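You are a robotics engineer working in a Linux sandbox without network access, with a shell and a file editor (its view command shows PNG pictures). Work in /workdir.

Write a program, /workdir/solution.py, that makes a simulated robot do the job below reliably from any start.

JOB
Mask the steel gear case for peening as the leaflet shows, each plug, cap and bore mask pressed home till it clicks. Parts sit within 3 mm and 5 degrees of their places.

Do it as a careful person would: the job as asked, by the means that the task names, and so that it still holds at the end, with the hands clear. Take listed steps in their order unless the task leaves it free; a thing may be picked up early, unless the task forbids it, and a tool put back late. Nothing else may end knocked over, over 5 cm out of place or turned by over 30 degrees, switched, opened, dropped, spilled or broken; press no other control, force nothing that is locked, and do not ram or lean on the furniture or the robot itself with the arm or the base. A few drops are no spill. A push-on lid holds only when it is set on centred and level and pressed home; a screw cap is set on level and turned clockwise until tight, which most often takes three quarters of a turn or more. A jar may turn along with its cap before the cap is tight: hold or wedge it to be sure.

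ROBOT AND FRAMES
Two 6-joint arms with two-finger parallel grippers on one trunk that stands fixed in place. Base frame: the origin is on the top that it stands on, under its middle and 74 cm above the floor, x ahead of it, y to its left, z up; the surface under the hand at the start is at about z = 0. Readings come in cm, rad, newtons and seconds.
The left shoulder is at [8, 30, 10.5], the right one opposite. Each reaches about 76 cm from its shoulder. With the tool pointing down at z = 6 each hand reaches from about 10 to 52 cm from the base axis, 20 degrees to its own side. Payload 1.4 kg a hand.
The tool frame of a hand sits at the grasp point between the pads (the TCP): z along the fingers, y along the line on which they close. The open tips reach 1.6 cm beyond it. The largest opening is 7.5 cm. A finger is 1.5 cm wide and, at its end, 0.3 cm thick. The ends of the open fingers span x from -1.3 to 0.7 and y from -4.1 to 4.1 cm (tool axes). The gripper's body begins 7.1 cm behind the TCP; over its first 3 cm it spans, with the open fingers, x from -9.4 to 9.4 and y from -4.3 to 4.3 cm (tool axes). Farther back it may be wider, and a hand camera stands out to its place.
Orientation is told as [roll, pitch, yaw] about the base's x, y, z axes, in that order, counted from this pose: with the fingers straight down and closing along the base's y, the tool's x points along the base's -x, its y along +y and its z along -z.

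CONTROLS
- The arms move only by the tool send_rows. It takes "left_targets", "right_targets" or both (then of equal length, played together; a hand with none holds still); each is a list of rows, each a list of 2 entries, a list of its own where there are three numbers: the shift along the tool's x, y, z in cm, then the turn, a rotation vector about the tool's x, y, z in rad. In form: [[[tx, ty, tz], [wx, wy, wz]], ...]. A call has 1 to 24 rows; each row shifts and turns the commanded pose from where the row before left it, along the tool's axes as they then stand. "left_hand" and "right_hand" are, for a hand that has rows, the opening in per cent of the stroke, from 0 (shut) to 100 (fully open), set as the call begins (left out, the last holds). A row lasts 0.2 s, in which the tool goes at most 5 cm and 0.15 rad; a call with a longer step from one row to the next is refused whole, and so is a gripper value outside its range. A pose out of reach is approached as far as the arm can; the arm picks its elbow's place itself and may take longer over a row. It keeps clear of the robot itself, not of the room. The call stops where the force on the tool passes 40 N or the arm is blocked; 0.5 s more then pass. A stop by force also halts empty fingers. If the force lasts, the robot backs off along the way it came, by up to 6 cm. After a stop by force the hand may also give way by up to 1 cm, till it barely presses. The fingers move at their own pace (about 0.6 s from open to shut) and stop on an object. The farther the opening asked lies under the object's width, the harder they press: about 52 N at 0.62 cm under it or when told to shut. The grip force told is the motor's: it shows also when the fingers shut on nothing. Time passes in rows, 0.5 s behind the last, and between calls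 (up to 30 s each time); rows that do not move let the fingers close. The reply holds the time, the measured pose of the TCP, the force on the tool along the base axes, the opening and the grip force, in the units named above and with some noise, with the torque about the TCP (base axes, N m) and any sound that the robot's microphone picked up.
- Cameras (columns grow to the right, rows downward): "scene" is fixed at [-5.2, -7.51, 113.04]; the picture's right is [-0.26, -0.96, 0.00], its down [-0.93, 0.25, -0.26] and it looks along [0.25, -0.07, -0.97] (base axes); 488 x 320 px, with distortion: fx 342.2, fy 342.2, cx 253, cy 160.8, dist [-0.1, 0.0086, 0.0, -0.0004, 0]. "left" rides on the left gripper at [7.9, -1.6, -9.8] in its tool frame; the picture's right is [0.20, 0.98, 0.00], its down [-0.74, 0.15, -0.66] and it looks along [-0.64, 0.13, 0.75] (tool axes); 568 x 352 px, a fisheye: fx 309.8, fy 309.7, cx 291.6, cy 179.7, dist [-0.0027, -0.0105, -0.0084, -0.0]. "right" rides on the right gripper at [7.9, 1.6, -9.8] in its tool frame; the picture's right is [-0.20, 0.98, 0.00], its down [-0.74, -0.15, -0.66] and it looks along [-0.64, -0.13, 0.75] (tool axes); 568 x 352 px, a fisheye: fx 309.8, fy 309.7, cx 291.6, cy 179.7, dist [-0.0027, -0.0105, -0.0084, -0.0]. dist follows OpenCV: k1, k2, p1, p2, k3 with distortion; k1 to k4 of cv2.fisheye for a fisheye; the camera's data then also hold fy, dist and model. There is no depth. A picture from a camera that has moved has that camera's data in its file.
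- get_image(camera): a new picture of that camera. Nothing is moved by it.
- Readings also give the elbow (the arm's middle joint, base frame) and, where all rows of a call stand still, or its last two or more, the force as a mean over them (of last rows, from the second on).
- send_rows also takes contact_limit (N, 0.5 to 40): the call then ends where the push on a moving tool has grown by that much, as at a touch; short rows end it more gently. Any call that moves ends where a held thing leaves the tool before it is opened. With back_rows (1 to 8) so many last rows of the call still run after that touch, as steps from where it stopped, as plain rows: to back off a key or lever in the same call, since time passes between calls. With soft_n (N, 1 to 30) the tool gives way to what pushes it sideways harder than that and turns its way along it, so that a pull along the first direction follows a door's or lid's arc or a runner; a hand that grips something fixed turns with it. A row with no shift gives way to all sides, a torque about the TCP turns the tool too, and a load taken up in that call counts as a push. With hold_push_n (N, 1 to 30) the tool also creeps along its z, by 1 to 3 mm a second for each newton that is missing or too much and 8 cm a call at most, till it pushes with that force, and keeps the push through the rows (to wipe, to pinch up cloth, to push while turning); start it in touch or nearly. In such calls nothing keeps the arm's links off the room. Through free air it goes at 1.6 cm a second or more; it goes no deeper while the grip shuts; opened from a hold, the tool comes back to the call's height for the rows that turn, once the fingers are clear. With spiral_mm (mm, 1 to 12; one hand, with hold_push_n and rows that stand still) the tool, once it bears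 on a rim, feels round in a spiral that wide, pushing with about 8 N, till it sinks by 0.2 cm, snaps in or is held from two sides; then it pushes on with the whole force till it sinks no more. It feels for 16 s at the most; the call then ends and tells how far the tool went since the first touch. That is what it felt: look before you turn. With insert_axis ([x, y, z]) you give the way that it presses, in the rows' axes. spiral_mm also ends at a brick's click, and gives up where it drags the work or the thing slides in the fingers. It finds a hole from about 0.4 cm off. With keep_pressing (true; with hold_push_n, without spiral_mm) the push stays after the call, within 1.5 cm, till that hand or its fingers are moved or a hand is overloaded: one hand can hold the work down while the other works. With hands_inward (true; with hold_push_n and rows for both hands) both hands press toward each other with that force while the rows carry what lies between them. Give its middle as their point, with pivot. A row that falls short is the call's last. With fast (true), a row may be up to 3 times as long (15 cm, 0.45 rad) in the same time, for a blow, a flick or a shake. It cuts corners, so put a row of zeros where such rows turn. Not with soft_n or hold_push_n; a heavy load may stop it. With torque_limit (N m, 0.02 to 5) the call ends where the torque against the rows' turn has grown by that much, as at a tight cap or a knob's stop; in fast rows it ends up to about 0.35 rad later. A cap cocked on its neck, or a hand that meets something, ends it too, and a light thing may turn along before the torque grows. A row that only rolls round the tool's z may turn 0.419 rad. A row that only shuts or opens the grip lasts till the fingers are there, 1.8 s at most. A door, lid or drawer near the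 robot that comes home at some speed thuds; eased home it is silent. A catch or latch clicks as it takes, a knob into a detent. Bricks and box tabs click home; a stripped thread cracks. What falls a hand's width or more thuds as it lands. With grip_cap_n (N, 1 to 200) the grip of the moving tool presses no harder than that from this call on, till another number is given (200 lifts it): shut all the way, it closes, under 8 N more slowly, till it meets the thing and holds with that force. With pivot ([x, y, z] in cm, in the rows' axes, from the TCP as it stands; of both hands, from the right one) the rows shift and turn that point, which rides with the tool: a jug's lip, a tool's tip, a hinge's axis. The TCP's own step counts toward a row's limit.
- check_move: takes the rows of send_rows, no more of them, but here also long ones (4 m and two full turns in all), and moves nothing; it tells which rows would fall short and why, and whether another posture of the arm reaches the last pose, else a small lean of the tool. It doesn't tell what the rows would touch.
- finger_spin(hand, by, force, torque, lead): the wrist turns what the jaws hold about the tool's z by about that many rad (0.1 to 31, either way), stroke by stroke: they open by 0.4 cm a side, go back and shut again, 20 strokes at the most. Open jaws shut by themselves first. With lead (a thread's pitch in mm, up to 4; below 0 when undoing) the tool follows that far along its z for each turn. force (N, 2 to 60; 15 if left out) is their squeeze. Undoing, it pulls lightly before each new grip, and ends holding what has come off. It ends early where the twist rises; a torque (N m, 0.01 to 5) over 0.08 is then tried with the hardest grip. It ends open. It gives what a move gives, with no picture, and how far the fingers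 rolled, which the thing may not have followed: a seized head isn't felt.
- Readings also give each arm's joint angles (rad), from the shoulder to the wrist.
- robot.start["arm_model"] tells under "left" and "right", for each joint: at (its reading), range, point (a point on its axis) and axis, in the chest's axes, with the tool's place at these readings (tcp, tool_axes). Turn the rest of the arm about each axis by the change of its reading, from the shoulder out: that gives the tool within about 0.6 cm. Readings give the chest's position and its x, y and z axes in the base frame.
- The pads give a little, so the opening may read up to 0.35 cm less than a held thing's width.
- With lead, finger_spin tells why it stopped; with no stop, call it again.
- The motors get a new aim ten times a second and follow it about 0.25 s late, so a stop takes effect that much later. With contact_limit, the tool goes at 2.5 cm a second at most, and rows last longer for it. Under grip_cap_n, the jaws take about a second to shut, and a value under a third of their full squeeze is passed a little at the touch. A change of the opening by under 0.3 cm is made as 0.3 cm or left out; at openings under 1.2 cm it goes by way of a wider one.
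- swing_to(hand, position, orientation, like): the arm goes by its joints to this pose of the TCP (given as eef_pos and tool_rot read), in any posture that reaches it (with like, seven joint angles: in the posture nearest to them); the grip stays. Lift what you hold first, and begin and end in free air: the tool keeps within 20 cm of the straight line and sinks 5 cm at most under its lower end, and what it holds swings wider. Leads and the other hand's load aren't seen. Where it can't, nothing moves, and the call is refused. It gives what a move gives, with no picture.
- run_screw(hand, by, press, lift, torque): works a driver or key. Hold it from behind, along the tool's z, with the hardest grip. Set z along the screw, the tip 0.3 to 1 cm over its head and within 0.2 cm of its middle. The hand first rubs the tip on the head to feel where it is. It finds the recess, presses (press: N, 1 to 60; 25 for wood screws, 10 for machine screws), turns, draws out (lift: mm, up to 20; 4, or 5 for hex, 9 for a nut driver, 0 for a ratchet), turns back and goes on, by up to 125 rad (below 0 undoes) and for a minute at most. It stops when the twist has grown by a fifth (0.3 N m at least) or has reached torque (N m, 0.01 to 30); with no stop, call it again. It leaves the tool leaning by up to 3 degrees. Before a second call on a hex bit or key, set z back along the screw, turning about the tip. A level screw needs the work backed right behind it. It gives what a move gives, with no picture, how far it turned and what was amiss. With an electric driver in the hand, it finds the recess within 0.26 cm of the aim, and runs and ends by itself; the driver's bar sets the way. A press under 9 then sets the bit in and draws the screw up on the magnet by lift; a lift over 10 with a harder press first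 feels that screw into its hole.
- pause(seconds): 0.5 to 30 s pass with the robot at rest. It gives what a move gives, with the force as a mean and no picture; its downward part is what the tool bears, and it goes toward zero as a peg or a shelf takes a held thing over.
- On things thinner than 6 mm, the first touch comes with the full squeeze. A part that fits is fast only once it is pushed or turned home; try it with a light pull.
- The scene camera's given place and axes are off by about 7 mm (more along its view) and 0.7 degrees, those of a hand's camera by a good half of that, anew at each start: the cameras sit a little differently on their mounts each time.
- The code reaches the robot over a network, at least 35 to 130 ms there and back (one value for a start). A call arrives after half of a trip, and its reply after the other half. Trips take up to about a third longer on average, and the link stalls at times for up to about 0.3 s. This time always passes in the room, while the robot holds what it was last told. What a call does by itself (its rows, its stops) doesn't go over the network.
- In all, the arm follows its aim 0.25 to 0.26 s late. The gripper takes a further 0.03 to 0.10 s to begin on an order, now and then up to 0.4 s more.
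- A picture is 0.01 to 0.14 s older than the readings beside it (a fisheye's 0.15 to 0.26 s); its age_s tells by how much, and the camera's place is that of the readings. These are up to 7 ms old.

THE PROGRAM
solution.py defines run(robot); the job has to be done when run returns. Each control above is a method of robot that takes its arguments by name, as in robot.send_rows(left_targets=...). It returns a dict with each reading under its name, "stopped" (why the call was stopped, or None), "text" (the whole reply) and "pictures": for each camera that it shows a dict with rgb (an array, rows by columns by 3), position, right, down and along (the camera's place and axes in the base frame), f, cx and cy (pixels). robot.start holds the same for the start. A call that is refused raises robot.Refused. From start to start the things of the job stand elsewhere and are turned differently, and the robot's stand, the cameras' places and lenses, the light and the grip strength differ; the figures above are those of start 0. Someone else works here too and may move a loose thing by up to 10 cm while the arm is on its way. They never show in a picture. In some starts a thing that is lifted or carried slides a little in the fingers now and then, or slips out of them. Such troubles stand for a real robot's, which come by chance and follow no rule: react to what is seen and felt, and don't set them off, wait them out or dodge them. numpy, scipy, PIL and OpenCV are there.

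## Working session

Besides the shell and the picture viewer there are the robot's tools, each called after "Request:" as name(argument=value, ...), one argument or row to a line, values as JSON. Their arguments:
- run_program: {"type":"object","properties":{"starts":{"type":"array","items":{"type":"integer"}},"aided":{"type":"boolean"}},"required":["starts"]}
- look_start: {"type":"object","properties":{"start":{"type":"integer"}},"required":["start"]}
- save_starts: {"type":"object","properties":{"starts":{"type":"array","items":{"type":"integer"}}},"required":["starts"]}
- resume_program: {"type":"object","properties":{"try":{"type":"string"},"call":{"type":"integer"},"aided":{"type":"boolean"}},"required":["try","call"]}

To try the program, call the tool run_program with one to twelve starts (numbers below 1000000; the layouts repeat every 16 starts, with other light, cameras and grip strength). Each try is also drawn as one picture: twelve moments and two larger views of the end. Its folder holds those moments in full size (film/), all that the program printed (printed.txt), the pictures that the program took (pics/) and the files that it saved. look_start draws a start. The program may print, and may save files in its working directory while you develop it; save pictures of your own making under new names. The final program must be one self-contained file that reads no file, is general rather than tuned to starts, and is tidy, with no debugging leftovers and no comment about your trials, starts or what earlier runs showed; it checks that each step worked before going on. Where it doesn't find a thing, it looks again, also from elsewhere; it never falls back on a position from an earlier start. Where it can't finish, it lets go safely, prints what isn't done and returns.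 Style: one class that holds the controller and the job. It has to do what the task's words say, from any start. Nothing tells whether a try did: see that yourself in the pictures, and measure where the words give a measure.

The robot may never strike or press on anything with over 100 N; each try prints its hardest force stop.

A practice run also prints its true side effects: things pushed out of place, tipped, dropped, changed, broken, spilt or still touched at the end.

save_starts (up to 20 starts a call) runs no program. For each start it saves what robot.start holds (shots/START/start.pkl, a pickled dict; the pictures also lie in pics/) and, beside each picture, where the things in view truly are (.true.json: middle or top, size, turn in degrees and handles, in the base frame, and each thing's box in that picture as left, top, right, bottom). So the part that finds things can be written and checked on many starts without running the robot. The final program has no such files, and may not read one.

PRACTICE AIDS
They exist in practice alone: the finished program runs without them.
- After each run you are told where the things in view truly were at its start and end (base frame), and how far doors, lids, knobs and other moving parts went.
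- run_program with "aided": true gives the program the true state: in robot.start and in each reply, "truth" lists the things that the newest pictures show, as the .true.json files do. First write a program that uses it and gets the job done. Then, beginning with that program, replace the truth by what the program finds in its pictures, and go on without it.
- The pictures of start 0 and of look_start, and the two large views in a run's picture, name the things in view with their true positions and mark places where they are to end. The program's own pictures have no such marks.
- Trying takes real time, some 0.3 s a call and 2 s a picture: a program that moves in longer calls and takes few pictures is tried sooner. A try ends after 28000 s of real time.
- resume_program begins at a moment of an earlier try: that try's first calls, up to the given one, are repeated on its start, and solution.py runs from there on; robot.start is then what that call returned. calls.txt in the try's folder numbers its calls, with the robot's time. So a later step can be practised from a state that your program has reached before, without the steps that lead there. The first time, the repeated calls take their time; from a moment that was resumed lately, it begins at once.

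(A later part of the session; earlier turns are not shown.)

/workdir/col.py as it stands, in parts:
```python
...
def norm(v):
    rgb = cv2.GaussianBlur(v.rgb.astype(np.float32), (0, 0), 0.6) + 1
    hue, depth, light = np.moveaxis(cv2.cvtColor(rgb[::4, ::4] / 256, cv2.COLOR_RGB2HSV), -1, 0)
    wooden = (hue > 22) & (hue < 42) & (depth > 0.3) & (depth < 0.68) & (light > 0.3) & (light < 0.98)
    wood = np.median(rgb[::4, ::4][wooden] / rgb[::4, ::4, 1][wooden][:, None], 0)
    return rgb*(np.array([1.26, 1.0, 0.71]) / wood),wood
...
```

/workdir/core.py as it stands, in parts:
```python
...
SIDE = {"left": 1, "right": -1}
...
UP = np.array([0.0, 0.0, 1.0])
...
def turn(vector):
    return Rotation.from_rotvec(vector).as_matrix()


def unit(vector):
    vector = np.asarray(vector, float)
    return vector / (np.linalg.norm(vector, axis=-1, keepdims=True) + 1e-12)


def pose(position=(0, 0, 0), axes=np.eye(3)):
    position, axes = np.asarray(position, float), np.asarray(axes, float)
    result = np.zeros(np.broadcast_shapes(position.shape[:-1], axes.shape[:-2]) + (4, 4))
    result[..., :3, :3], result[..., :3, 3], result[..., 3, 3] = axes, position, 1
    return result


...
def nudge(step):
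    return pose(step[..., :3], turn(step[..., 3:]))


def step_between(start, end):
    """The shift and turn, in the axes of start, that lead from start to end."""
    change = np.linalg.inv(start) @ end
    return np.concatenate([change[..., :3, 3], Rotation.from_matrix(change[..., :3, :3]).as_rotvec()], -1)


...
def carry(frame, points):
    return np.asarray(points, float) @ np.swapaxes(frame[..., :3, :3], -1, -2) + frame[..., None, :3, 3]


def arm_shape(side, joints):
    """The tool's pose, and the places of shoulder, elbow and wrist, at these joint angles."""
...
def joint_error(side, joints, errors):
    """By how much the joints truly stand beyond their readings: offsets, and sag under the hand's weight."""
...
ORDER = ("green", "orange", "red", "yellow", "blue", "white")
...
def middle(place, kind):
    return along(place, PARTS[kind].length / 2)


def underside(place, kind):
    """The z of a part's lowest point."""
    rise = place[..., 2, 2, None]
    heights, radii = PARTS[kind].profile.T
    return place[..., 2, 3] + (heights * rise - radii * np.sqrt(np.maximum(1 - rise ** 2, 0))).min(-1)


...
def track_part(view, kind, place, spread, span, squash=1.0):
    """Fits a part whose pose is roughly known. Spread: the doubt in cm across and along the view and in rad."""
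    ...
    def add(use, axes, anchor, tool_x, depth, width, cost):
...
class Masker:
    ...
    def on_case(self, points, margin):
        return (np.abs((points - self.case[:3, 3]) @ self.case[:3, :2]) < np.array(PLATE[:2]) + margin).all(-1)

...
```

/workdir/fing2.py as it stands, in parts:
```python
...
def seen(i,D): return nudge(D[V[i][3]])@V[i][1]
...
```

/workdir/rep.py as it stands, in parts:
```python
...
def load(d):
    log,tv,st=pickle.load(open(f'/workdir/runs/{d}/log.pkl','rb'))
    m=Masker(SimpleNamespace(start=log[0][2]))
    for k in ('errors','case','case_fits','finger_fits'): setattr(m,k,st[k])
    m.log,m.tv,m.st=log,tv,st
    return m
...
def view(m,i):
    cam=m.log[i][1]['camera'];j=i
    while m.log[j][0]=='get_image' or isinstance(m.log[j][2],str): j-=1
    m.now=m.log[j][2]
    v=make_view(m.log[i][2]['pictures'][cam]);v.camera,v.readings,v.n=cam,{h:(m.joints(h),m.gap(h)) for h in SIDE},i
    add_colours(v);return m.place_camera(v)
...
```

```bash
cd /workdir; cat > tmp/q.py <<'E'
from rep import *
import collections
m=load('016_start31')
c=collections.Counter()
for i,(n,k,r) in enumerate(m.log):
    if n=='check_move' and 1745<i<1980:
        c[(list(k)[0], r['text'][:260])]+=1
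for k,v in c.most_common(6): print(v,k)
E
PYTHONPATH=. python3 tmp/q.py; grep -E "^\[|plan |!!|^end" runs/016_start31/notes.txt | grep -v "fetch" | head -22 | cut -c1-130;  grep -E "^case" runs/016_start31/notes.txt
```

```text
[0 t=0 real=0] prepare
[40 t=40 real=73] sweep
[68 t=66 real=120] examine ('green', array([25.97, 24.23,  1.2 ]))
[73 t=71 real=129] pick ('green', array([26.1 , 24.67,  2.04]))
   plan left move 3.4 z [ 0.14 -0.17 -0.98]
   plan left move 3.4 z [ 0.14 -0.17 -0.98]
[86 t=81 real=143] put_down left
[92 t=88 real=154] pick ('green', array([14. , -4. ,  1.7]))
   plan left move 3.4 z [-0.17 -0.14 -0.98]
   plan left move 3.4 z [-0.17 -0.14 -0.98]
[324 t=106 real=252] put_down left
[329 t=111 real=260] pick ('green', array([14. , -4. ,  1.7]))
   plan left move 3.4 z [-0.17 -0.14 -0.98]
   plan left move 3.4 z [-0.17 -0.14 -0.98]
[563 t=129 real=353] put_down left
[568 t=134 real=361] pick ('green', array([14. , -4. ,  1.7]))
   plan left move 3.4 z [-0.17 -0.14 -0.98]
   plan left move 3.4 z [-0.17 -0.14 -0.98]
[798 t=153 real=452] put_down left
[803 t=157 real=459] pick ('green', array([14. , -4. ,  1.7]))
   plan left move 3.4 z [-0.17 -0.14 -0.98]
   plan left move 3.4 z [-0.17 -0.14 -0.98]
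case [ 33.24 -20.44   0.  ] [('blue', [23.0, -43.0], 1.0), ('blue', [46.0, 2.0], 1.0), ('blue', [19.0, 6.0], 0.99), ('blue', [25.0, -58.0], 1.0), ('green', [26.0, 24.0], 0.99), ('orange', [23.0, -67.0], 1.0), ('red', [31.0, -56.0], 1.0), ('red', [48.0, -38.0], 1.0), ('red', [46.0, -22.0], 1.0), ('red', [44.0, -4.0], 1.0), ('red', [13.0, -16.0], 1.0), ('red', [20.0, -57.0], 0.99), ('white', [25.0, 9.0], 0.98), ('white', [44.0, -56.0], 0.98), ('yellow', [17.0, -34.0], 0.95), ('yellow', [44.0, 8.0], 0.97), ('yellow', [20.0, -14.0], 0.98), ('yellow', [8.0, 5.0], 0.9)]Traceback (most recent call last):
  File "/workdir/tmp/q.py", line 1, in <module>
    from rep import *
  File "/workdir/rep.py", line 3, in <module>
    from core import *
  File "/workdir/core.py", line 9, in <module>
    import cv2
ModuleNotFoundError: No module named 'cv2'
```

```bash
cd /workdir; cp tmp/q.py q.py; python3 q.py
```

```text
4 ('right_targets', 'right hand would fall short: row 3 (row 3: the arm would meet the other arm; short by 11.1 cm and 0.576 rad; no clear posture reaches the last pose from here)')
4 ('left_targets', 'every row is in reach')
4 ('right_targets', 'right hand would fall short: row 3 (row 3: the arm would meet the other arm; short by 11.6 cm and 0.628 rad; no clear posture reaches the last pose from here)')
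2 ('right_targets', 'right hand would fall short: row 3 (row 3: the arm would meet the other arm; short by 11.7 cm and 0.349 rad; no clear posture reaches the last pose from here)')
2 ('right_targets', 'right hand would fall short: row 3 (row 3: the arm would meet the other arm; short by 12.2 cm and 0.646 rad; no clear posture reaches the last pose from here)')
2 ('right_targets', 'right hand would fall short: row 3 (row 3: the arm would meet the other arm; short by 12.1 cm and 0.506 rad; no clear posture reaches the last pose from here)')
```

```bash
cd /workdir; for s in 16 18 19 22 26 27 29 31; do echo == $s; awk '/^\[/{c=$1} /^!!/{print c, $0}' runs/016_start$s/notes.txt | cut -c1-90 | head -60 | awk '{k=$0; sub(/^\[[0-9]+ /,"",k); if(k==p){printf " %s",$1} else {printf "\n%s",$0}; p=k}'; echo; done
```

```text
== 16

== 18

[71 !! lost sight of a large bore mask [86
[198 !! the fingers do not get down to a red plug
[425 !! the right hand shut on nothing [443
[543 !! the fingers do not get down to a red plug [693
[825 !! the right camera does not make out the red plug in the other hand
[889 !! the fingers do not get down to a red plug
[916 !! the left hand shut on nothing
[1088 !! a yellow plug shows differently in each picture
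[1116 !! the fingers do not get down to a yellow plug [1128 [1247
[1255 !! no yellow plug where one seemed to be
[1264 !! lost sight of a yellow plug
[1276 !! the fingers do not get down to a yellow plug
[1934 !! the fingers do not get down to a blue cap
[2015 !! the right camera does not make out the blue cap in the other hand [2030 [2060 [2070 [2098 [2109 [2139
[2150 !! the blue cap is held the wrong way round
[2178 !! the right camera does not make out the blue cap in the other hand [2188
== 19

[336 !! no way to take a red plug
[558 !! no red plug where one seemed to be [562 [566 [570
[580 !! no way to take a red plug [592 [604 [622 [638 [650 [666 [676 [684 [694 [707 [725 [735 [751 [763 [779 [795 [807
[821 !! the right arm did not get through: None
[829 !! no way to take a red plug [848 [864 [876 [884 [900 [918
== 22

[66 !! the right arm did not get through: stopped (right hand): the force on the tool pass
[285 !! the right hand does not hold the red plug by its head
[384 !! the red plug does not go into its seat
[492 !! the red plug does not lie in the fingers as it should [544
[722 !! the fingers do not get down to a yellow plug
[751 !! the left arm did not get through: stopped (left hand): the held thing left the too
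[752 !! the yellow plug slipped out of the left hand
[771 !! the left arm did not get through: stopped (left hand): the held thing left the too
[772 !! the yellow plug slipped out of the left hand
[897 !! no yellow plug where one seemed to be
[918 !! the left arm did not get through: stopped (left hand): the held thing left the too
[920 !! the yellow plug slipped out of the left hand
[1399 !! the fingers do not get down to a white cap
[1409 !! no way to take a white cap [1415
[1415 !! no white cap where one seemed to be [1423
[1435 !! the fingers do not get down to a white cap
[1448 !! no way to take a white cap
[1448 !! no white cap where one seemed to be [1456 [1460
[1471 !! the fingers do not get down to a white cap
[1488 !! no way to take a white cap
[1494 !! the fingers do not get down to a white cap
[1518 !! no way to take a white cap
[1523 !! the fingers do not get down to a white cap
[1536 !! no way to take a white cap
[1540 !! the fingers do not get down to a white cap
[1553 !! no way to take a white cap [1630 [1635 [1639 [1644 [1649 [1653 [1658 [1665 [1672 [1676 [1680 [1684 [1689 [1693 [1698 [1703 [1707 [1711 [1724 [1728 [1738 [1744 [1748 [1752 [1756 [1764 [1773 [1777 [1782
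== 26

[153 !! the left hand does not hold the red plug by its head
[299 !! the right hand does not hold the red plug by its head
[706 !! the right hand shut on nothing
[1145 !! the white cap does not go into its seat [1297
== 27

[81 !! the large bore mask does not lie in the fingers as it should
[306 !! the left camera does not make out the red plug in the other hand
[391 !! the left hand does not hold the red plug by its head [506 [586
[730 !! the left hand does not hold the yellow plug by its head
[900 !! the left arm did not get through: stopped (left hand): the held thing left the too
[902 !! the yellow plug slipped out of the left hand
[904 !! no yellow plug where one seemed to be
[944 !! the left hand does not hold the yellow plug by its head
[1304 !! the fingers do not get down to a blue cap [1315 [1324 [1337 [1346
[1445 !! no white cap where one seemed to be
== 29

[88 !! the large bore mask does not lie in the fingers as it should
[256 !! the right hand does not hold the red plug by its head [380 [534 [624
[768 !! the left hand shut on nothing
== 31
```

```bash
cd /workdir; for s in 16 18 19 22 26 27 29 31; do echo == $s; grep -E "^errors" runs/016_start$s/notes.txt | head -2| cut -c1-170; done; sed -n 1,75p runs/016_start18/notes.txt | cut -c1-190
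```

```text
== 16
errors left [-1.83  0.67  0.27  0.41  2.38 -0.09 -0.21 -0.54 -0.43  1.53] [0.28 0.39 0.07] [ 0.03  0.06 -0.11]
errors right [-0.64 -0.14  0.02  2.41 -1.03  0.45  0.17  0.56  0.47 -0.46] [-0.14 -0.12  0.23] [ 0.01 -0.28 -0.03]
== 18
errors left [-0.37 -0.56 -0.19 -1.45  0.18  4.06  0.75 -0.08  0.05  0.18] [ 0.22 -0.09 -0.38] [ 0.15 -0.3  -0.15]
errors right [ 0.18  1.19 -0.83 -0.95  0.03 -1.69 -1.12  0.41 -0.03 -1.66] [ 0.02 -0.26 -0.63] [ 0.11 -0.17 -0.24]
== 19
errors left [-0.79  1.04 -0.89  0.99  0.48 -1.28 -0.05  0.33  0.22 -0.06] [ 0.04 -0.34  0.4 ] [-0.33  0.46  0.28]
errors right [-1.32  1.05  0.76  2.12  0.62 -3.87 -1.25 -0.06 -0.07 -0.97] [-0.02 -0.07 -0.28] [-0.   -0.26 -0.29]
== 22
errors left [-1.35 -1.18  1.6  -1.66  1.46 -1.16  0.55 -0.26  0.01  0.66] [ 0.22 -0.59 -0.41] [0.03 0.55 0.32]
errors right [-1.04 -0.47 -1.16  1.05  0.6   1.12  0.85  1.4   1.58 -0.52] [ 0.29 -0.05  0.19] [-0.04  0.09 -0.14]
== 26
errors left [ 0.18 -0.23 -0.68  0.28 -0.89  1.31  0.27  0.83  0.33  0.61] [ 0.43 -0.38  0.1 ] [ 0.06 -0.41 -0.37]
errors right [-1.12 -0.25 -0.78  1.78  0.88 -0.31  0.38  1.27 -0.64  1.36] [-0.18  0.6   0.5 ] [-0.04  0.61  0.2 ]
== 27
errors left [ 0.53  0.7  -0.69  0.28  0.12 -0.   -0.49  0.81  0.67 -1.51] [0.16 0.06 0.67] [-0.42 -0.01  0.08]
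errors right [ 1.03 -0.8  -1.26 -1.15 -1.28 -1.79  0.68  1.21  0.51  0.12] [-0.28 -0.15 -0.7 ] [-0.55 -0.1  -0.15]
== 29
errors left [-0.54 -0.02 -0.77 -1.72  2.81 -2.71  0.1   0.34  0.5   0.12] [0.2  0.36 0.16] [-0.42 -0.03 -0.03]
errors right [ 1.28  0.36 -0.71 -2.59 -2.27 -2.46  0.04 -0.    0.6  -0.23] [-0.14  0.35 -0.25] [-0.25 -0.09  0.01]
== 31
errors left [ 0.68 -0.63 -1.08  0.76  0.42  2.77  0.73  0.92 -0.23  0.95] [-0.14  0.24 -0.14] [-0.15  0.08  0.27]
errors right [ 1.62 -0.23 -0.91 -1.97 -2.09  2.23  0.13  0.84  0.29 -0.38] [ 0.23 -0.4  -0.18] [-0.06  0.43  0.47]
[0 t=0 real=0] prepare
   case 7 right share 0.81 hits 679 off [ 0.51 -1.38 -0.28  0.49  2.21 -1.26]
   case 7 right None
   case 10 right share 0.84 hits 749 off [-0.14  0.4  -0.21  1.5   0.2  -0.11]
   case 13 right share 0.94 hits 554 off [-0.1  -0.15  0.08  0.17  0.09 -0.24]
   case 16 right share 0.87 hits 592 off [-0.2  -0.04 -0.21 -0.3   0.71  0.15]
   case 19 right share 0.93 hits 333 off [-0.19 -0.19 -0.14 -0.67  0.43  0.  ]
   case 24 left None
   case 27 left share 0.88 hits 590 off [ 0.32  1.68 -1.08  1.04  2.68  3.94]
   case 30 left share 0.72 hits 564 off [ 0.15 -0.07  0.86 -0.86 -0.43  0.33]
   case 33 left share 0.80 hits 648 off [ 0.21  0.24 -0.29  0.21 -0.04  0.22]
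   case 36 left share 0.83 hits 536 off [ 0.13 -0.1  -0.04 -0.12  0.48  0.17]
   case 39 left share 0.78 hits 471 off [ 0.07  0.15 -0.5   0.14  0.53  0.35]
[42 t=44 real=75] sweep
errors left [-0.37 -0.56 -0.19 -1.45  0.18  4.06  0.75 -0.08  0.05  0.18] [ 0.22 -0.09 -0.38] [ 0.15 -0.3  -0.15]
errors right [ 0.18  1.19 -0.83 -0.95  0.03 -1.69 -1.12  0.41 -0.03 -1.66] [ 0.02 -0.26 -0.63] [ 0.11 -0.17 -0.24]
case [ 33.17 -26.     0.  ] [('blue', [42.0, 6.0], 1.0), ('blue', [43.0, -9.0], 0.99), ('blue', [43.0, -45.0], 0.3), ('blue', [45.0, -47.0], 1.0), ('blue', [30.0, -45.0], 1.0), ('green', [20
[67 t=66 real=118] fetch green
[67 t=66 real=118] examine ('green', array([19.8 , 17.12,  1.2 ]))
   track 71 green 0.15 share 0.93 hits 102 sq 1.00 moved [0.02 0.01 0.09] turn 0 mid [19.47 17.13  1.79] tilt 0
   track 71 green 0.1 share 0.93 hits 102 sq 1.00 moved [0.01 0.01 0.06] turn 0 mid [19.47 17.13  1.78] tilt 1
[71 t=71 real=125] pick ('green', array([19.47, 17.13,  1.78]))
   plan right fit 3.4 z [ 0.07  0.21 -0.98]
   track 79 green 0.15 share 0.33 hits 33 sq 1.00 moved [0.07 0.47 0.59] turn 5 mid [19.54 17.59  2.37] tilt 5
   track 79 green 0.15 share 0.25 hits 26 sq 1.00 moved [-0.31 -0.34 -0.15] turn 8 mid [19.65 18.06  1.55] tilt 8
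!! lost sight of a large bore mask
[79 t=79 real=137] back_off
[79 t=79 real=137] fetch green
[79 t=79 real=137] examine ('green', array([19.47, 17.13,  1.78]))
   track 86 green 0.15 share 1.00 hits 110 sq 1.00 moved [ 0.02 -0.02  0.13] turn 2 mid [19.51 17.17  1.83] tilt 2
   track 86 green 0.1 share 1.00 hits 110 sq 1.00 moved [ 0.   -0.    0.04] turn 0 mid [19.51 17.17  1.83] tilt 2
[86 t=84 real=147] pick ('green', array([19.51, 17.17,  1.83]))
   plan right fit 3.4 z [-0.    0.22 -0.98]
   track 91 green 0.15 share 0.39 hits 39 sq 1.00 moved [-0.12  0.41  0.65] turn 3 mid [19.39 17.59  2.48] tilt 4
   track 91 green 0.15 share 0.45 hits 48 sq 1.00 moved [ 0.23 -0.23 -0.01] turn 8 mid [19.79 18.29  1.69] tilt 8
!! lost sight of a large bore mask
[91 t=90 real=156] back_off
[91 t=90 real=156] fetch green
[91 t=90 real=156] examine ('green', array([19.51, 17.17,  1.83]))
   track 96 green 0.15 share 1.00 hits 110 sq 1.00 moved [ 0.01 -0.01  0.06] turn 1 mid [19.63 17.1   1.76] tilt 1
   track 96 green 0.1 share 1.00 hits 110 sq 1.00 moved [ 0.   -0.    0.02] turn 0 mid [19.63 17.1   1.76] tilt 1
[96 t=95 real=165] pick ('green', array([19.63, 17.1 ,  1.76]))
   plan left move 3.4 z [ 0.22  0.   -0.98]
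   track 103 green 0.15 share 0.84 hits 87 sq 1.00 moved [ 0.26 -0.02  0.09] turn 1 mid [19.89 17.08  1.85] tilt 2
   track 103 green 0.1 share 0.84 hits 87 sq 1.00 moved [-0.04 -0.    0.04] turn 0 mid [19.92 17.09  1.82] tilt 1
   plan left move 3.4 z [ 0.21  0.07 -0.98]
   shut left 1.87 11.6 [0.72 0.   3.01]
[107 t=107 real=181] put_down left
[112 t=113 real=189] fetch green
[112 t=113 real=189] pick ('green', array([16. ,  6. ,  1.7]))
   plan right fit 3.4 z [-0.14  0.17 -0.98]
   track 125 green 0.15 share 0.83 hits 74 sq 1.00 moved [-0.36  0.52  0.78] turn 1 mid [15.64  6.52  2.48] tilt 1
   track 125 green 0.1 share 0.84 hits 76 sq 1.00 moved [ 0. -0.  0.] turn 0 mid [15.64  6.52  2.49] tilt 1
   plan right fit 3.4 z [-0.14  0.17 -0.98]
   settle 0 [ 0.08 -0.04 -0.01]
   shut right 1.91 8.4 [ 0.41 -0.    3.08]
[129 t=126 real=209] fit right
   case 133 right share 0.82 hits 513 off [ 0.02 -0.   -0.   -0.08 -0.34 -0.12]
   track 133 green 0.03 share 0.40 hits 38 sq 0.96 moved [-0.02  0.12 -0.05] turn 1 mid [ 33.26 -21.37   7.95] tilt 0
   track 133 green 0.15 share 0.66 hits 63 sq 0.96 moved [ 0.26 -0.08 -0.22] turn 7 mid [ 33.53 -21.56   7.78] tilt 7
   track 133 green 0.15 share 0.56 hits 51 sq 0.96 moved [ 0.18 -0.09  0.06] turn 8 mid [ 33.44 -21.58   8.03] tilt 13
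   track 133 green 0.15 share 0.39 hits 43 sq 0.96 moved [-0.19 -0.11 -0.09] turn 4 mid [ 33.11 -21.59   7.93] tilt 13
   held foot [0.02 0.04 3.38] axis [-0.1  -0.07 -0.99]
   mouth 133 foot-mouth [-0.56  0.1   3.1 ] way 0.095 tilt [ 5.78 -3.91]
   trim 4 0.379 -> 0.118
   case 140 right share 0.80 hits 520 off [-0.07  0.14  0.01  0.08 -0.13  0.23]
   track 140 green 0.03 share 0.63 hits 59 sq 1.00 moved [-0.05 -0.05  0.04] turn 3 mid [ 33.35 -21.56   5.48] tilt 4
   track 140 green 0.15 share 0.95 hits 96 sq 1.00 moved [-0.21  0.07  0.19] turn 6 mid [ 33.19 -21.44   5.64] tilt 5
   track 140 green 0.15 share 0.94 hits 94 sq 1.00 moved [-0.25  0.07  0.14] turn 21 mid [ 33.18 -21.44   5.65] tilt 5
   track 140 green 0.15 share 0.93 hits 96 sq 1.00 moved [-0.15  0.07  0.22] turn 15 mid [ 33.19 -21.44   5.63] tilt 6
   held foot [ 0.3  -0.05  3.15] axis [-0.15  0.02 -0.99]
   mouth 140 foot-mouth [-0.08 -0.19  0.93] way 0.289 tilt [-1.82  5.29]
   trim 3 0.252 -> 0.026
   case 146 right share 0.79 hits 499 off [-0.04  0.1   0.    0.03 -0.21  0.05]
   track 146 green 0.03 share 0.89 hits 91 sq 1.00 moved [-0.01 -0.   -0.01] turn 0 mid [ 33.21 -21.39   5.61] tilt 2
```

```bash
cd /workdir; awk '/^\[/{c=substr($1,2)+0} c>=190 && c<=212 || c>=415 && c<=450 || c>=535&&c<=550' runs/016_start18/notes.txt | cut -c1-170; grep -E "^   case" runs/016_start18/notes.txt | awk 'NR>12 && NR%4==0' | cut -c1-120 | head -30
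```

```text
[193 t=235 real=379] fetch red
[193 t=235 real=379] examine ('red', array([ 16.3 , -27.82,   0.8 ]))
   track 198 red 0.15 share 1.00 hits 62 sq 1.00 moved [0.04 0.01 0.1 ] turn 3 mid [ 16.16 -27.83   0.87] tilt 97
   track 198 red 0.15 share 0.93 hits 57 sq 1.00 moved [-0.02  0.   -0.03] turn 17 mid [ 16.18 -27.79   1.07] tilt 64
   track 198 red 0.15 share 0.75 hits 41 sq 1.00 moved [ 0.01 -0.   -0.05] turn 16 mid [ 16.12 -27.82   1.26] tilt 116
   track 198 red 0.15 share 0.29 hits 11 sq 1.00 moved [ 0.07 -0.07  0.  ] turn 2 mid [ 16.12 -27.92   1.4 ] tilt 2
   track 198 red 0.1 share 0.97 hits 60 sq 1.00 moved [0.   0.01 0.05] turn 0 mid [ 16.15 -27.83   0.82] tilt 97
[198 t=238 real=385] pick ('red', array([ 16.15, -27.83,   0.82]))
   plan left move 4.0 z [ 0.31 -0.49 -0.81]
   refused swing_to it found no way there; nothing moved
   track 207 red 0.15 share 0.99 hits 71 sq 1.00 moved [-0.1  -0.13  0.04] turn 2 mid [ 16.06 -27.96   0.87] tilt 97
   track 207 red 0.1 share 0.97 hits 70 sq 1.00 moved [-0.04  0.04  0.03] turn 1 mid [ 16.13 -28.09   0.8 ] tilt 96
   plan left move 4.0 z [ 0.3  -0.5  -0.81]
   reply 208 send_rows None ['left hand out of reach, approached as far as the arm can: row 1 (row 1: the arm would meet the other arm; short by 1.3 cm and 0.017 rad)']
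   reply 209 send_rows None ['left hand out of reach, approached as far as the arm can: row 1 (row 1: the arm would meet the other arm; short by 1.4 cm and 0.017 rad)']
!! the fingers do not get down to a red plug
[209 t=253 real=402] back_off
[211 t=256 real=405] fetch red
[211 t=256 real=405] examine ('red', array([ 22.14, -13.56,   0.8 ]))
   track 217 red 0.15 share 1.00 hits 63 sq 1.00 moved [0.04 0.   0.05] turn 6 mid [ 21.72 -13.52   0.82] tilt 99
   track 217 red 0.15 share 0.78 hits 46 sq 1.00 moved [ 0.    0.08 -0.06] turn 13 mid [ 21.78 -13.55   1.25] tilt 118
   track 217 red 0.15 share 0.66 hits 35 sq 1.00 moved [-0.   -0.03 -0.06] turn 11 mid [ 21.75 -13.57   1.03] tilt 59
   track 217 red 0.15 share 0.22 hits 8 sq 1.00 moved [ 0.17 -0.05 -0.05] turn 1 mid [ 22.   -13.8    1.35] tilt 179
   track 217 red 0.1 share 1.00 hits 63 sq 1.00 moved [ 0.   -0.    0.02] turn 0 mid [ 21.72 -13.52   0.81] tilt 99
[425 t=331 real=542] pass_on left
   track 428 red 0.03 share 0.93 hits 70 sq 1.00 moved [-0.1  -0.2   0.08] turn 2 mid [34.36 10.06  7.11] tilt 62
   held foot [ 0.1  -0.    0.93] axis [0.92 0.04 0.38]
   track 434 red 0.25 share 0.98 hits 46 sq 1.00 moved [-0.13  0.52  1.05] turn 0 mid [34.26 10.59  8.16] tilt 62
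   settle 3 [-0.21  0.65 -0.02]
   shut right 0.0 22.1 None
!! the right hand shut on nothing
[440 t=346 real=569] back_off
[443 t=349 real=574] pass_on left
   track 447 red 0.03 share 0.45 hits 30 sq 1.00 moved [ 0.01  0.33 -0.1 ] turn 1 mid [34.91 10.75  7.1 ] tilt 62
   track 447 red 0.15 share 0.62 hits 36 sq 1.00 moved [ 0.01  0.29 -0.18] turn 22 mid [34.91 10.71  7.03] tilt 40
   track 447 red 0.15 share 0.45 hits 27 sq 1.00 moved [ 0.05  0.53 -0.05] turn 8 mid [34.91 10.68  6.92] tilt 86
   track 447 red 0.15 share 0.96 hits 55 sq 1.00 moved [-0.01 -0.02  0.09] turn 24 mid [34.95 10.73  7.44] tilt 21
   held foot [-0.15  0.02  1.41] axis [ 0.95 -0.01 -0.31]
   track 453 red 0.25 share 0.90 hits 45 sq 1.00 moved [0.33 0.43 1.05] turn 1 mid [35.27 11.16  8.43] tilt 20
   settle 3 [ 0.28 -0.55  0.22]
   shut right 0.0 0.1 None
!! the right hand shut on nothing
[536 t=466 real=735] put_down right
[543 t=474 real=744] fetch red
[543 t=474 real=744] pick ('red', array([14.  ,  8.  ,  0.77]))
   plan right move 2.5 z [ 0.  0. -1.]
   track 591 red 0.15 share 0.97 hits 62 sq 1.00 moved [-0.21 -0.08  0.32] turn 3 mid [13.79  7.92  1.09] tilt 97
   track 591 red 0.1 share 0.92 hits 59 sq 1.00 moved [-0.08  0.05  0.15] turn 1 mid [13.89  7.87  0.92] tilt 98
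   plan right move 2.5 z [ 0.  0. -1.]
!! the fingers do not get down to a red plug
   case 149 right share 0.81 hits 511 off [-0.03  0.08 -0.    0.13 -0.19  0.09]
   case 504 right share 0.77 hits 379 off [-0.06  0.05  0.05  0.21  0.04  0.01]
   case 684 right share 0.82 hits 443 off [-0.07 -0.11 -0.04 -0.25  0.11  0.03]
   case 774 right share 0.84 hits 329 off [ 0.01  0.05 -0.02  0.07 -0.28  0.11]
   case 866 right share 0.76 hits 368 off [-0.08  0.04 -0.01  0.    0.12  0.16]
   case 997 right share 0.83 hits 263 off [ 0.01 -0.   -0.04  0.01 -0.19  0.16]
   case 1222 right share 0.80 hits 242 off [ 0.   -0.01 -0.03 -0.04 -0.2  -0.02]
   case 1350 right share 0.78 hits 330 off [-0.06  0.07  0.01  0.12  0.12  0.01]
   case 1520 right share 0.73 hits 217 off [ 0.03  0.02 -0.05  0.21 -0.31 -0.13]
   case 1549 right share 0.76 hits 269 off [-0.2   0.03  0.04  0.26  0.02  0.14]
   case 1702 right share 0.88 hits 169 off [-0.05 -0.08 -0.07 -0.3   0.06  0.32]
   case 2239 right share 0.89 hits 186 off [-0.02 -0.1  -0.09 -0.29  0.13  0.21]
```

```bash
cd /workdir; cat > q.py <<'E'
from rep import *
import sys
for d in sys.argv[1:]:
    m=load(d); seen=set(); print(d)
    rows=[]
    for (n,kind,vp,place,fp,share,hands,spread,span,sq) in m.tv:
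        if fp is None or share<0.85 or spread[1]!=0.15 or spread[0]!=0.4 or span not in (6,12) or n in seen: continue
        mid=middle(fp,kind)
        if mid[2]>3.2 and kind not in('green','orange') or m.on_case(mid,0): continue
        seen.add(n)
        v=view(m,n)
        # depth from size alone, with final calibration
        p=v.pose@np.linalg.inv(vp)@fp
        f=track_part(v,kind,p,(0.4,1.5,0.15),0)
        if not f: continue
        j=v.readings[v.camera][0]
        rows.append((v.camera,n,kind,middle(f.place,kind),underside(f.place,kind),np.linalg.norm(middle(f.place,kind)-v.pose[:3,3]),j))
    for r in sorted(rows,key=lambda r:(r[0],r[6][0])):
        if r[5]<18: print(r[0][0],r[1],r[2][:3],r[3][:2].round(0),'under %.2f d %.0f'%(r[4],r[5]),r[6])
E
python3 q.py 016_start18 | awk 'NR%2==1' | head -60
```

```text
016_start18
l 909 red [ 16. -28.] under 0.11 d 17 [-1.44  0.82  1.03  0.74  0.26 -0.46]
l 1314 yel [14. -3.] under -0.21 d 16 [-1.34  0.52  1.43  1.21 -0.01 -0.02]
l 1109 yel [11. -4.] under -0.11 d 18 [-1.21  0.3   1.78  1.11 -0.5   1.54]
l 475 red [18.  8.] under 0.11 d 16 [-1.17 -0.03  2.14  1.02 -0.13  1.18]
l 922 red [14.  8.] under 0.01 d 17 [-1.1  -0.01  2.13  1.05 -0.01 -0.87]
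l 1018 red [19.  6.] under -0.09 d 18 [-1.04 -0.04  2.08  0.91 -0.08  0.26]
l 962 red [22. 13.] under 0.01 d 17 [-1.02 -0.09  2.2   1.05 -0.    1.14]
l 1189 yel [14.  7.] under -0.04 d 17 [-0.84  0.17  2.01  1.12 -0.29 -0.53]
l 419 red [14.  8.] under 0.02 d 17 [-0.7   0.12  2.12  1.11 -0.32 -1.09]
l 2010 blu [42.  6.] under -0.50 d 17 [-0.68  0.77  1.03  1.36 -0.    1.  ]
l 2213 blu [34. 18.] under -0.26 d 17 [-0.56  0.22  1.87  1.07 -0.01  1.09]
l 2094 blu [28. 20.] under -0.32 d 17 [-0.2  -0.11  2.23  1.06  0.   -1.73]
l 2135 blu [30. 30.] under -0.27 d 16 [-0.16  0.03  2.09  1.04 -0.01  0.81]
r 166 ora [ 31. -65.] under 0.38 d 17 [-0.94  0.62  1.22  1.28 -0.2   1.36]
r 697 red [ 53. -61.] under 0.26 d 17 [-0.62  0.86  0.93  0.9   0.15 -0.25]
r 1786 blu [ 44. -47.] under 0.13 d 17 [-0.48  0.74  1.1   1.31  0.    0.69]
r 943 red [ 16. -28.] under 0.10 d 17 [-0.34 -0.12  2.37  1.26  0.14  0.68]
r 532 red [ 45. -26.] under -0.07 d 17 [ 0.2   0.5   1.48  1.17  0.   -1.36]
r 1365 yel [36. -8.] under 0.21 d 17 [ 0.76  0.65  1.28  1.32 -0.08 -0.74]
r 2869 blu [16. -7.] under 0.26 d 16 [1.   0.1  2.02 1.04 0.   1.02]
r 1414 yel [14. -6.] under 0.09 d 16 [ 1.03 -0.05  2.15  1.05 -0.01  1.55]
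r 2747 blu [16. -6.] under 0.24 d 16 [ 1.04  0.15  1.97  1.05 -0.    0.72]
r 2973 blu [16. -6.] under 0.21 d 16 [ 1.04  0.15  1.97  1.04 -0.    0.72]
r 2566 blu [16. -6.] under 0.22 d 16 [ 1.04  0.15  1.97  1.04 -0.01  0.72]
r 2808 blu [16. -6.] under 0.23 d 16 [ 1.04  0.15  1.97  1.05 -0.    0.72]
r 3026 blu [16. -7.] under 0.20 d 16 [ 1.04  0.15  1.97  1.04 -0.    0.72]
r 2297 blu [16. -6.] under 0.19 d 16 [ 1.05  0.14  1.98  1.04 -0.01  0.73]
r 366 red [14.  4.] under 0.59 d 16 [1.11 0.23 1.9  1.01 0.11 1.84]
r 1821 blu [14.  8.] under 0.52 d 16 [1.24 0.46 1.55 1.15 0.01 1.62]
r 1958 blu [14.  8.] under 0.56 d 16 [1.25 0.47 1.56 1.14 0.01 1.62]
```

Request:
save_starts(
  starts=[16,18,19,22,26,27,29,31],
)

```text
shots/16: start.pkl, pics/000_scene.true.json, pics/000_right.true.json, pics/000_left.true.json
shots/18: start.pkl, pics/000_scene.true.json, pics/000_right.true.json, pics/000_left.true.json
shots/19: start.pkl, pics/000_scene.true.json, pics/000_right.true.json, pics/000_left.true.json
shots/22: start.pkl, pics/000_scene.true.json, pics/000_right.true.json, pics/000_left.true.json
shots/26: start.pkl, pics/000_scene.true.json, pics/000_right.true.json, pics/000_left.true.json
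shots/27: start.pkl, pics/000_scene.true.json, pics/000_right.true.json, pics/000_left.true.json
shots/29: start.pkl, pics/000_scene.true.json, pics/000_right.true.json, pics/000_left.true.json
shots/31: start.pkl, pics/000_scene.true.json, pics/000_right.true.json, pics/000_left.true.json
```

```bash
cd /workdir; ls shots | tr '\n' ' '; ls shots/18 shots/18/pics; ls runs/016_start18 | head; python3 -c "
import json
t=json.load(open('shots/18/pics/000_scene.true.json'))
print(type(t), len(t)); print(str(t)[:900])"
```

```text
0 1 10 11 12 13 14 15 16 18 19 2 22 26 27 29 3 31 4 5 6 7 8 9 shots/18:
pics
start.pkl

shots/18/pics:
000_left.json
000_left.png
000_left.true.json
000_right.json
000_right.png
000_right.true.json
000_scene.json
000_scene.png
000_scene.true.json
calls.txt
film
film.png
log.pkl
map.png
notes.txt
pics
printed.txt
solution.py
<class 'dict'> 2
{'time_s': 0.0, 'things': [{'name': 'large bore mask', 'centre': [19.1, 16.9, 1.7], 'size': [7.0, 7.0, 3.4], 'yaw': -131.0, 'tilt': 0, 'foot_top_z': [0.0, 3.4], 'box': [124, 165, 147, 187]}, {'name': 'small bore mask', 'centre': [31.0, -64.5, 1.7], 'size': [5.4, 5.4, 3.4], 'yaw': 90.0, 'tilt': 0, 'foot_top_z': [0.0, 3.4], 'box': [387, 171, 404, 188]}, {'name': 'red masking plug', 'centre': [44.5, -25.8, 0.7], 'size': [1.6, 1.6, 2.8], 'yaw': -24.0, 'tilt': 97, 'foot_top_z': [-0.4, 1.9]}, {'name': 'red masking plug', 'centre': [31.7, 14.9, 0.7], 'size': [1.6, 1.6, 2.8], 'yaw': 140.0, 'tilt': 97, 'foot_top_z': [-0.4, 1.9], 'box': [147, 138, 155, 143]}, {'name': 'red masking plug', 'centre': [21.4, -13.7, 0.8], 'size': [1.6, 1.6, 2.8], 'yaw': -89.0, 'tilt': 98, 'foot_top_z': [-0.2, 1.7], 'box': [229, 182, 238, 187]}, {'name': 'red masking plug', 'centre': [52.8, -61.2, 0.7], 'size': [1.6, 1.
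```

```bash
cd /workdir; cat > ba.py <<'E'
"""collect sights of untouched parts with truth"""
from rep import *
import json,glob,sys
K={'large bore':'green','small bore':'orange','red':'red','yellow':'yellow','blue':'blue','white':'white'}
def truth(start):
    out={}
    for f in glob.glob(f'shots/{start}/pics/*.true.json'):
        for t in json.load(open(f))['things']:
            k=[v for n,v in K.items() if t['name'].startswith(n)]
            if k and 'centre' in t: out[(k[0],*t['centre'])]=t
    return [(k[0],np.array(k[1:])) for k in out]
def collect(d):
    m=load(d); T=truth(d.split('start')[1]); seen=set(); rows=[]
    touched=set()
    shuts=[]
    for i,(n,k,r) in enumerate(m.log):
        if n=='send_rows' and not isinstance(r,str):
            for h in SIDE:
                if h+'_targets' in k and r[h+'_eef_pos'][2]<4.3: shuts.append((i,np.array(r[h+'_eef_pos'])))
    for (n,kind,vp,place,fp,share,hands,spread,span,sq) in m.tv:
        if fp is None or share<0.85 or spread[1]!=0.15 or spread[0]!=0.4 or span not in (6,12) or n in seen: continue
        mid=middle(fp,kind)
        c=[(np.linalg.norm(p-mid),j) for j,(k,p) in enumerate(T) if k==kind]
        if not c or min(c)[0]>2: continue
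        p=T[min(c)[1]][1]
        if any(i<n and np.linalg.norm((q-p)[:2])<4 for i,q in shuts): continue
        seen.add(n)
        v=view(m,n)
        f=track_part(v,kind,v.pose@np.linalg.inv(vp)@fp,(0.4,1.5,0.15),0)
        if f: rows.append(dict(n=n,hand=v.camera,kind=kind,true=p,cam=middle(f.seen,kind),j=v.readings[v.camera][0],then=vp))
    return dict(rows=rows,fits=m.case_fits,fingers=m.finger_fits,errors=m.errors,case=m.case,told=m.told_mount)
if __name__=='__main__':
    pickle.dump({d:collect(d) for d in sys.argv[1:]},open('tmp/ba.pkl','wb'))
E
time python3 ba.py 016_start16 016_start18 016_start19 016_start22 016_start26 016_start27 016_start29; cat > q.py <<'E'
from rep import *
D=pickle.load(open('tmp/ba.pkl','rb'))
for d,S in D.items():
    for h in SIDE:
        R=[r for r in S['rows'] if r['hand']==h]
        if not R: continue
        e=np.array([carry(r['then'],[r['cam']])[0]-r['true'] for r in R])
        print(d,h,len(R),len([f for f in S['fits'] if f.hand==h]),'mean',e.mean(0),'sd',e.std(0),'max',abs(e).max(0))
E
python3 q.py
```

```text
016_start16 left 1 5 mean [-0.86  0.11  0.06] sd [0. 0. 0.] max [0.86 0.11 0.06]
016_start16 right 2 8 mean [-1.21 -0.2   0.17] sd [0.04 0.02 0.05] max [1.25 0.21 0.22]
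016_start18 left 13 5 mean [ 0.36  0.07 -0.03] sd [0.22 0.14 0.19] max [0.76 0.28 0.39]
016_start18 right 18 19 mean [ 0.45 -0.13  0.26] sd [0.11 0.23 0.2 ] max [0.66 0.48 0.66]
016_start19 left 5 5 mean [-0.46 -0.57 -0.35] sd [0.13 0.16 0.25] max [0.69 0.76 0.69]
016_start19 right 5 12 mean [-1.28 -0.85  0.58] sd [0.48 0.34 0.36] max [1.78 1.08 1.15]
016_start22 left 11 5 mean [-0.32  0.04 -0.02] sd [0.24 0.23 0.23] max [0.67 0.47 0.49]
016_start22 right 17 25 mean [-0.73 -0.17  0.04] sd [0.33 0.25 0.23] max [1.29 0.59 0.59]
016_start26 left 16 15 mean [-0.24 -0.14 -0.16] sd [0.12 0.15 0.16] max [0.51 0.31 0.39]
016_start26 right 13 15 mean [-0.73 -0.23 -0.01] sd [0.12 0.18 0.23] max [0.95 0.41 0.43]
016_start27 left 17 18 mean [-0.2   0.3   0.12] sd [0.25 0.24 0.21] max [0.77 0.59 0.47]
016_start27 right 12 11 mean [0.3  0.14 0.1 ] sd [0.22 0.1  0.16] max [0.6  0.3  0.31]
016_start29 left 11 8 mean [1.03 0.09 0.08] sd [0.08 0.08 0.14] max [1.18 0.21 0.4 ]
016_start29 right 18 17 mean [ 1.31 -0.15 -0.05] sd [0.23 0.19 0.17] max [1.61 0.54 0.59]
real	0m4.556s
user	0m4.160s
sys	0m0.644s
```

```bash
cd /workdir; cat > ba2.py <<'E'
from rep import *
D=pickle.load(open('tmp/ba.pkl','rb'))
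SP=np.array([0.035]*6+[0.02]*4+[0.5]*3+[0.008]*3)
def tool(h,j,e,x):
    T=arm_shape(SIDE[h],j+joint_error(SIDE[h],j,e))[0]
    B=pose([6,30*SIDE[h],0])
    return B@nudge(x)@np.linalg.inv(B)@T
def solve(S,extra,useparts=True,show=False):
    # extra: spreads for per-arm base (6), common base (6)
    def un(v): return dict(left=(v[:16],v[16:22]),right=(v[22:38],v[38:44])),S['case']@pose([v[44],v[45],0],turn(UP*v[46])),nudge(v[47:53]),v[53:59]
    def res(v,parts=useparts,split=False):
        A,case,G,bias=un(v); out=[v[44:47]/[2,2,.1],v[47:53]/extra[6:],bias/0.01]; cs=[];ps=[]
        for h,(e,x) in A.items():
            out+=[e/SP,x/extra[:6]]
            M=S['told'][h]@nudge(e[10:]); f=S['fingers'][h]
            out.append(f.weights@step_between(f.seen,np.linalg.inv(M)))
            F=[f for f in S['fits'] if f.hand==h]
            j,c,w=(np.array([getattr(f,n) for f in F]) for n in('joints','camera','weights'))
            cs.append((w@step_between(case@c,tool(h,j,e,x)@M)[...,None]).ravel())
            R=[r for r in S['rows'] if r['hand']==h]
            if parts and R:
                C=G@tool(h,np.array([r['j'] for r in R]),e,x)@M
                cam=np.array([r['cam']*(1+bias[ORDER.index(r['kind'])]) for r in R]); t=np.array([r['true'] for r in R])
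                dd=np.einsum('nji,nj->ni',C[:,:3,:3],t-C[:,:3,3])-cam
                u=unit(cam); al=(dd*u).sum(1,keepdims=True)
                ps.append((( dd-al*u)/0.07+al*u/0.15).ravel())
        if split: return np.concatenate(out),np.concatenate(cs),np.concatenate(ps)
        return np.concatenate(out+cs+ps)
    v0=np.zeros(59); v0[:16]=S['errors']['left']; v0[22:38]=S['errors']['right']
    r=least_squares(res,v0,loss='soft_l1',f_scale=2,x_scale=np.r_[SP,[.5]*3+[.01]*3,SP,[.5]*3+[.01]*3,1,1,.03,[1]*3+[.01]*3,[.01]*6],max_nfev=30)
    o,c,p=res(r.x,True,True)
    return r,o,c,p
if __name__=='__main__':
  t=1e-5
  for d,S in D.items():
    if len(S['rows'])<8: continue
    print(d)
    for name,ex in (('rigid xy yaw',[t]*6+[2,2,t,t,t,.03]),('+common tilt,z',[t]*6+[2,2,1,.03,.03,.03]),('+arm tilt',[t,t,t,.02,.02,t]+[2,2,t,t,t,.03]),('+arm shift',[1,1,1,t,t,t]+[2,2,t,t,t,.03])):
        r,o,c,p=solve(S,np.array(ex)); v=r.x; s=[1,1,1,57,57,57]
        print('  %-15s cost %4.0f case %.2f parts %.2f'%(name,r.cost,np.sqrt((c**2).mean()),np.sqrt((p**2).mean())),'G',v[47:53]*s,*(['L',v[16:22]*s,'R',v[38:44]*s] if 'arm' in name else ['bias',v[53:]*100]))
E
time python3 ba2.py
```

```text
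016_start18
  rigid xy yaw    cost  163 case 1.13 parts 1.44 G [-0.32 -0.03 -0.    0.    0.    0.19] bias [-0.05 -0.18 -0.26 -0.56 -0.76 -0.  ]
  +common tilt,z  cost  138 case 1.08 parts 1.20 G [-0.34 -0.04 -0.36  0.29 -0.44  0.23] bias [-0.01 -1.36 -0.95 -1.54 -1.29  0.  ]
  +arm tilt       cost   78 case 0.61 parts 1.01 G [-0.28 -0.02 -0.    0.    0.    0.27] L [-0.   -0.    0.    0.74 -0.74 -0.  ] R [ 0.    0.   -0.    0.03 -1.19 -0.  ]
  +arm shift      cost  146 case 1.09 parts 1.25 G [-0.28 -0.05 -0.    0.    0.    0.01] L [-0.1  -0.18 -0.09  0.   -0.   -0.  ] R [ 0.06  0.14 -0.14  0.   -0.   -0.  ]
016_start19
  rigid xy yaw    cost   96 case 1.24 parts 1.44 G [ 0.76  0.12 -0.    0.   -0.    0.9 ] bias [ 0.57  0.25 -0.58 -0.    0.   -0.  ]
  +common tilt,z  cost   82 case 1.17 parts 1.10 G [ 0.78  0.13 -1.33  0.19 -2.04  0.97] bias [-0.61  0.11 -0.11 -0.   -0.    0.  ]
  +arm tilt       cost   41 case 0.65 parts 0.78 G [ 0.85  0.1  -0.    0.    0.    0.97] L [-0.   -0.    0.    0.24 -0.83 -0.  ] R [ 0.    0.   -0.    0.21 -1.05 -0.  ]
  +arm shift      cost   89 case 1.20 parts 1.36 G [ 0.73  0.18 -0.    0.    0.    0.35] L [-0.18 -0.21 -0.17  0.   -0.   -0.  ] R [ 0.32  0.15 -0.13  0.   -0.   -0.  ]
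016_start22
  rigid xy yaw    cost  135 case 0.95 parts 1.21 G [ 0.17 -0.25 -0.    0.    0.    0.89] bias [-0.43  0.68  0.13  0.23  0.09 -1.16]
  +common tilt,z  cost  118 case 0.93 parts 1.03 G [ 0.16 -0.26 -0.33  0.19 -0.46  0.89] bias [-0.15 -0.3  -0.37 -0.75 -0.97 -1.34]
  +arm tilt       cost   90 case 0.69 parts 1.05 G [ 0.29 -0.25 -0.    0.    0.    0.7 ] L [-0.    0.   -0.   -0.73 -1.42 -0.  ] R [ 0.   -0.   -0.    0.08 -0.47 -0.  ]
  +arm shift      cost  126 case 0.94 parts 1.15 G [ 0.15 -0.09 -0.    0.    0.    0.28] L [-0.35  0.09  0.04  0.   -0.   -0.  ] R [ 0.33 -0.13  0.03  0.   -0.   -0.  ]
016_start26
  rigid xy yaw    cost  162 case 1.12 parts 1.24 G [ 0.62 -0.08  0.    0.   -0.    0.47] bias [ 0.41  0.33 -1.03 -0.86 -0.82 -0.35]
  +common tilt,z  cost  153 case 1.10 parts 1.13 G [ 0.63 -0.07 -0.39  0.05 -0.63  0.46] bias [ 0.54 -0.19 -0.82 -1.27 -0.74 -0.17]
  +arm tilt       cost  103 case 0.78 parts 1.01 G [ 0.72 -0.07 -0.    0.    0.    0.53] L [-0.    0.    0.    0.04 -0.6  -0.  ] R [ 0.   -0.   -0.    0.01 -0.93 -0.  ]
  +arm shift      cost  159 case 1.13 parts 1.15 G [ 0.53 -0.03 -0.    0.   -0.    0.19] L [-0.08  0.03  0.16  0.   -0.    0.  ] R [ 0.23 -0.06 -0.22 -0.   -0.   -0.  ]
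016_start27
  rigid xy yaw    cost  177 case 1.19 parts 1.34 G [ 0.02  0.15 -0.   -0.    0.   -0.85] bias [ 0.85  0.2   0.15 -0.46 -0.59 -0.  ]
  +common tilt,z  cost  159 case 1.16 parts 1.16 G [ 0.01  0.17 -0.4  -0.1  -0.49 -0.84] bias [-0.12 -0.6  -0.26 -0.9  -1.   -0.  ]
  +arm tilt       cost   94 case 0.81 parts 0.90 G [ 0.07  0.17 -0.   -0.    0.   -0.91] L [ 0.   -0.   -0.    0.05 -1.2   0.  ] R [-0.    0.   -0.   -0.59 -0.05  0.  ]
  +arm shift      cost  158 case 1.09 parts 1.31 G [ 0.03  0.1  -0.   -0.    0.   -0.28] L [ 0.29 -0.12 -0.29  0.   -0.    0.  ] R [-0.28  0.18 -0.08 -0.   -0.    0.  ]
016_start29
  rigid xy yaw    cost  113 case 0.81 parts 1.28 G [-0.96  0.34  0.    0.   -0.   -0.38] bias [ 0.82  0.43 -0.   -0.06 -0.36 -0.  ]
  +common tilt,z  cost  113 case 0.82 parts 1.27 G [-0.96  0.34 -0.    0.05 -0.08 -0.37] bias [ 0.98  0.42  0.16  0.07 -0.28 -0.  ]
  +arm tilt       cost   93 case 0.70 parts 1.17 G [-0.92  0.34 -0.   -0.    0.   -0.32] L [ 0.   -0.    0.    0.42  0.07 -0.  ] R [-0.    0.   -0.   -0.03 -0.71  0.  ]
  +arm shift      cost   73 case 0.66 parts 0.89 G [-0.81  0.21 -0.   -0.    0.   -0.18] L [ 0.   -0.22 -0.03 -0.    0.   -0.  ] R [-0.16  0.28  0.03 -0.   -0.    0.  ]
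real	0m16.523s
user	0m31.361s
sys	0m0.036s
```

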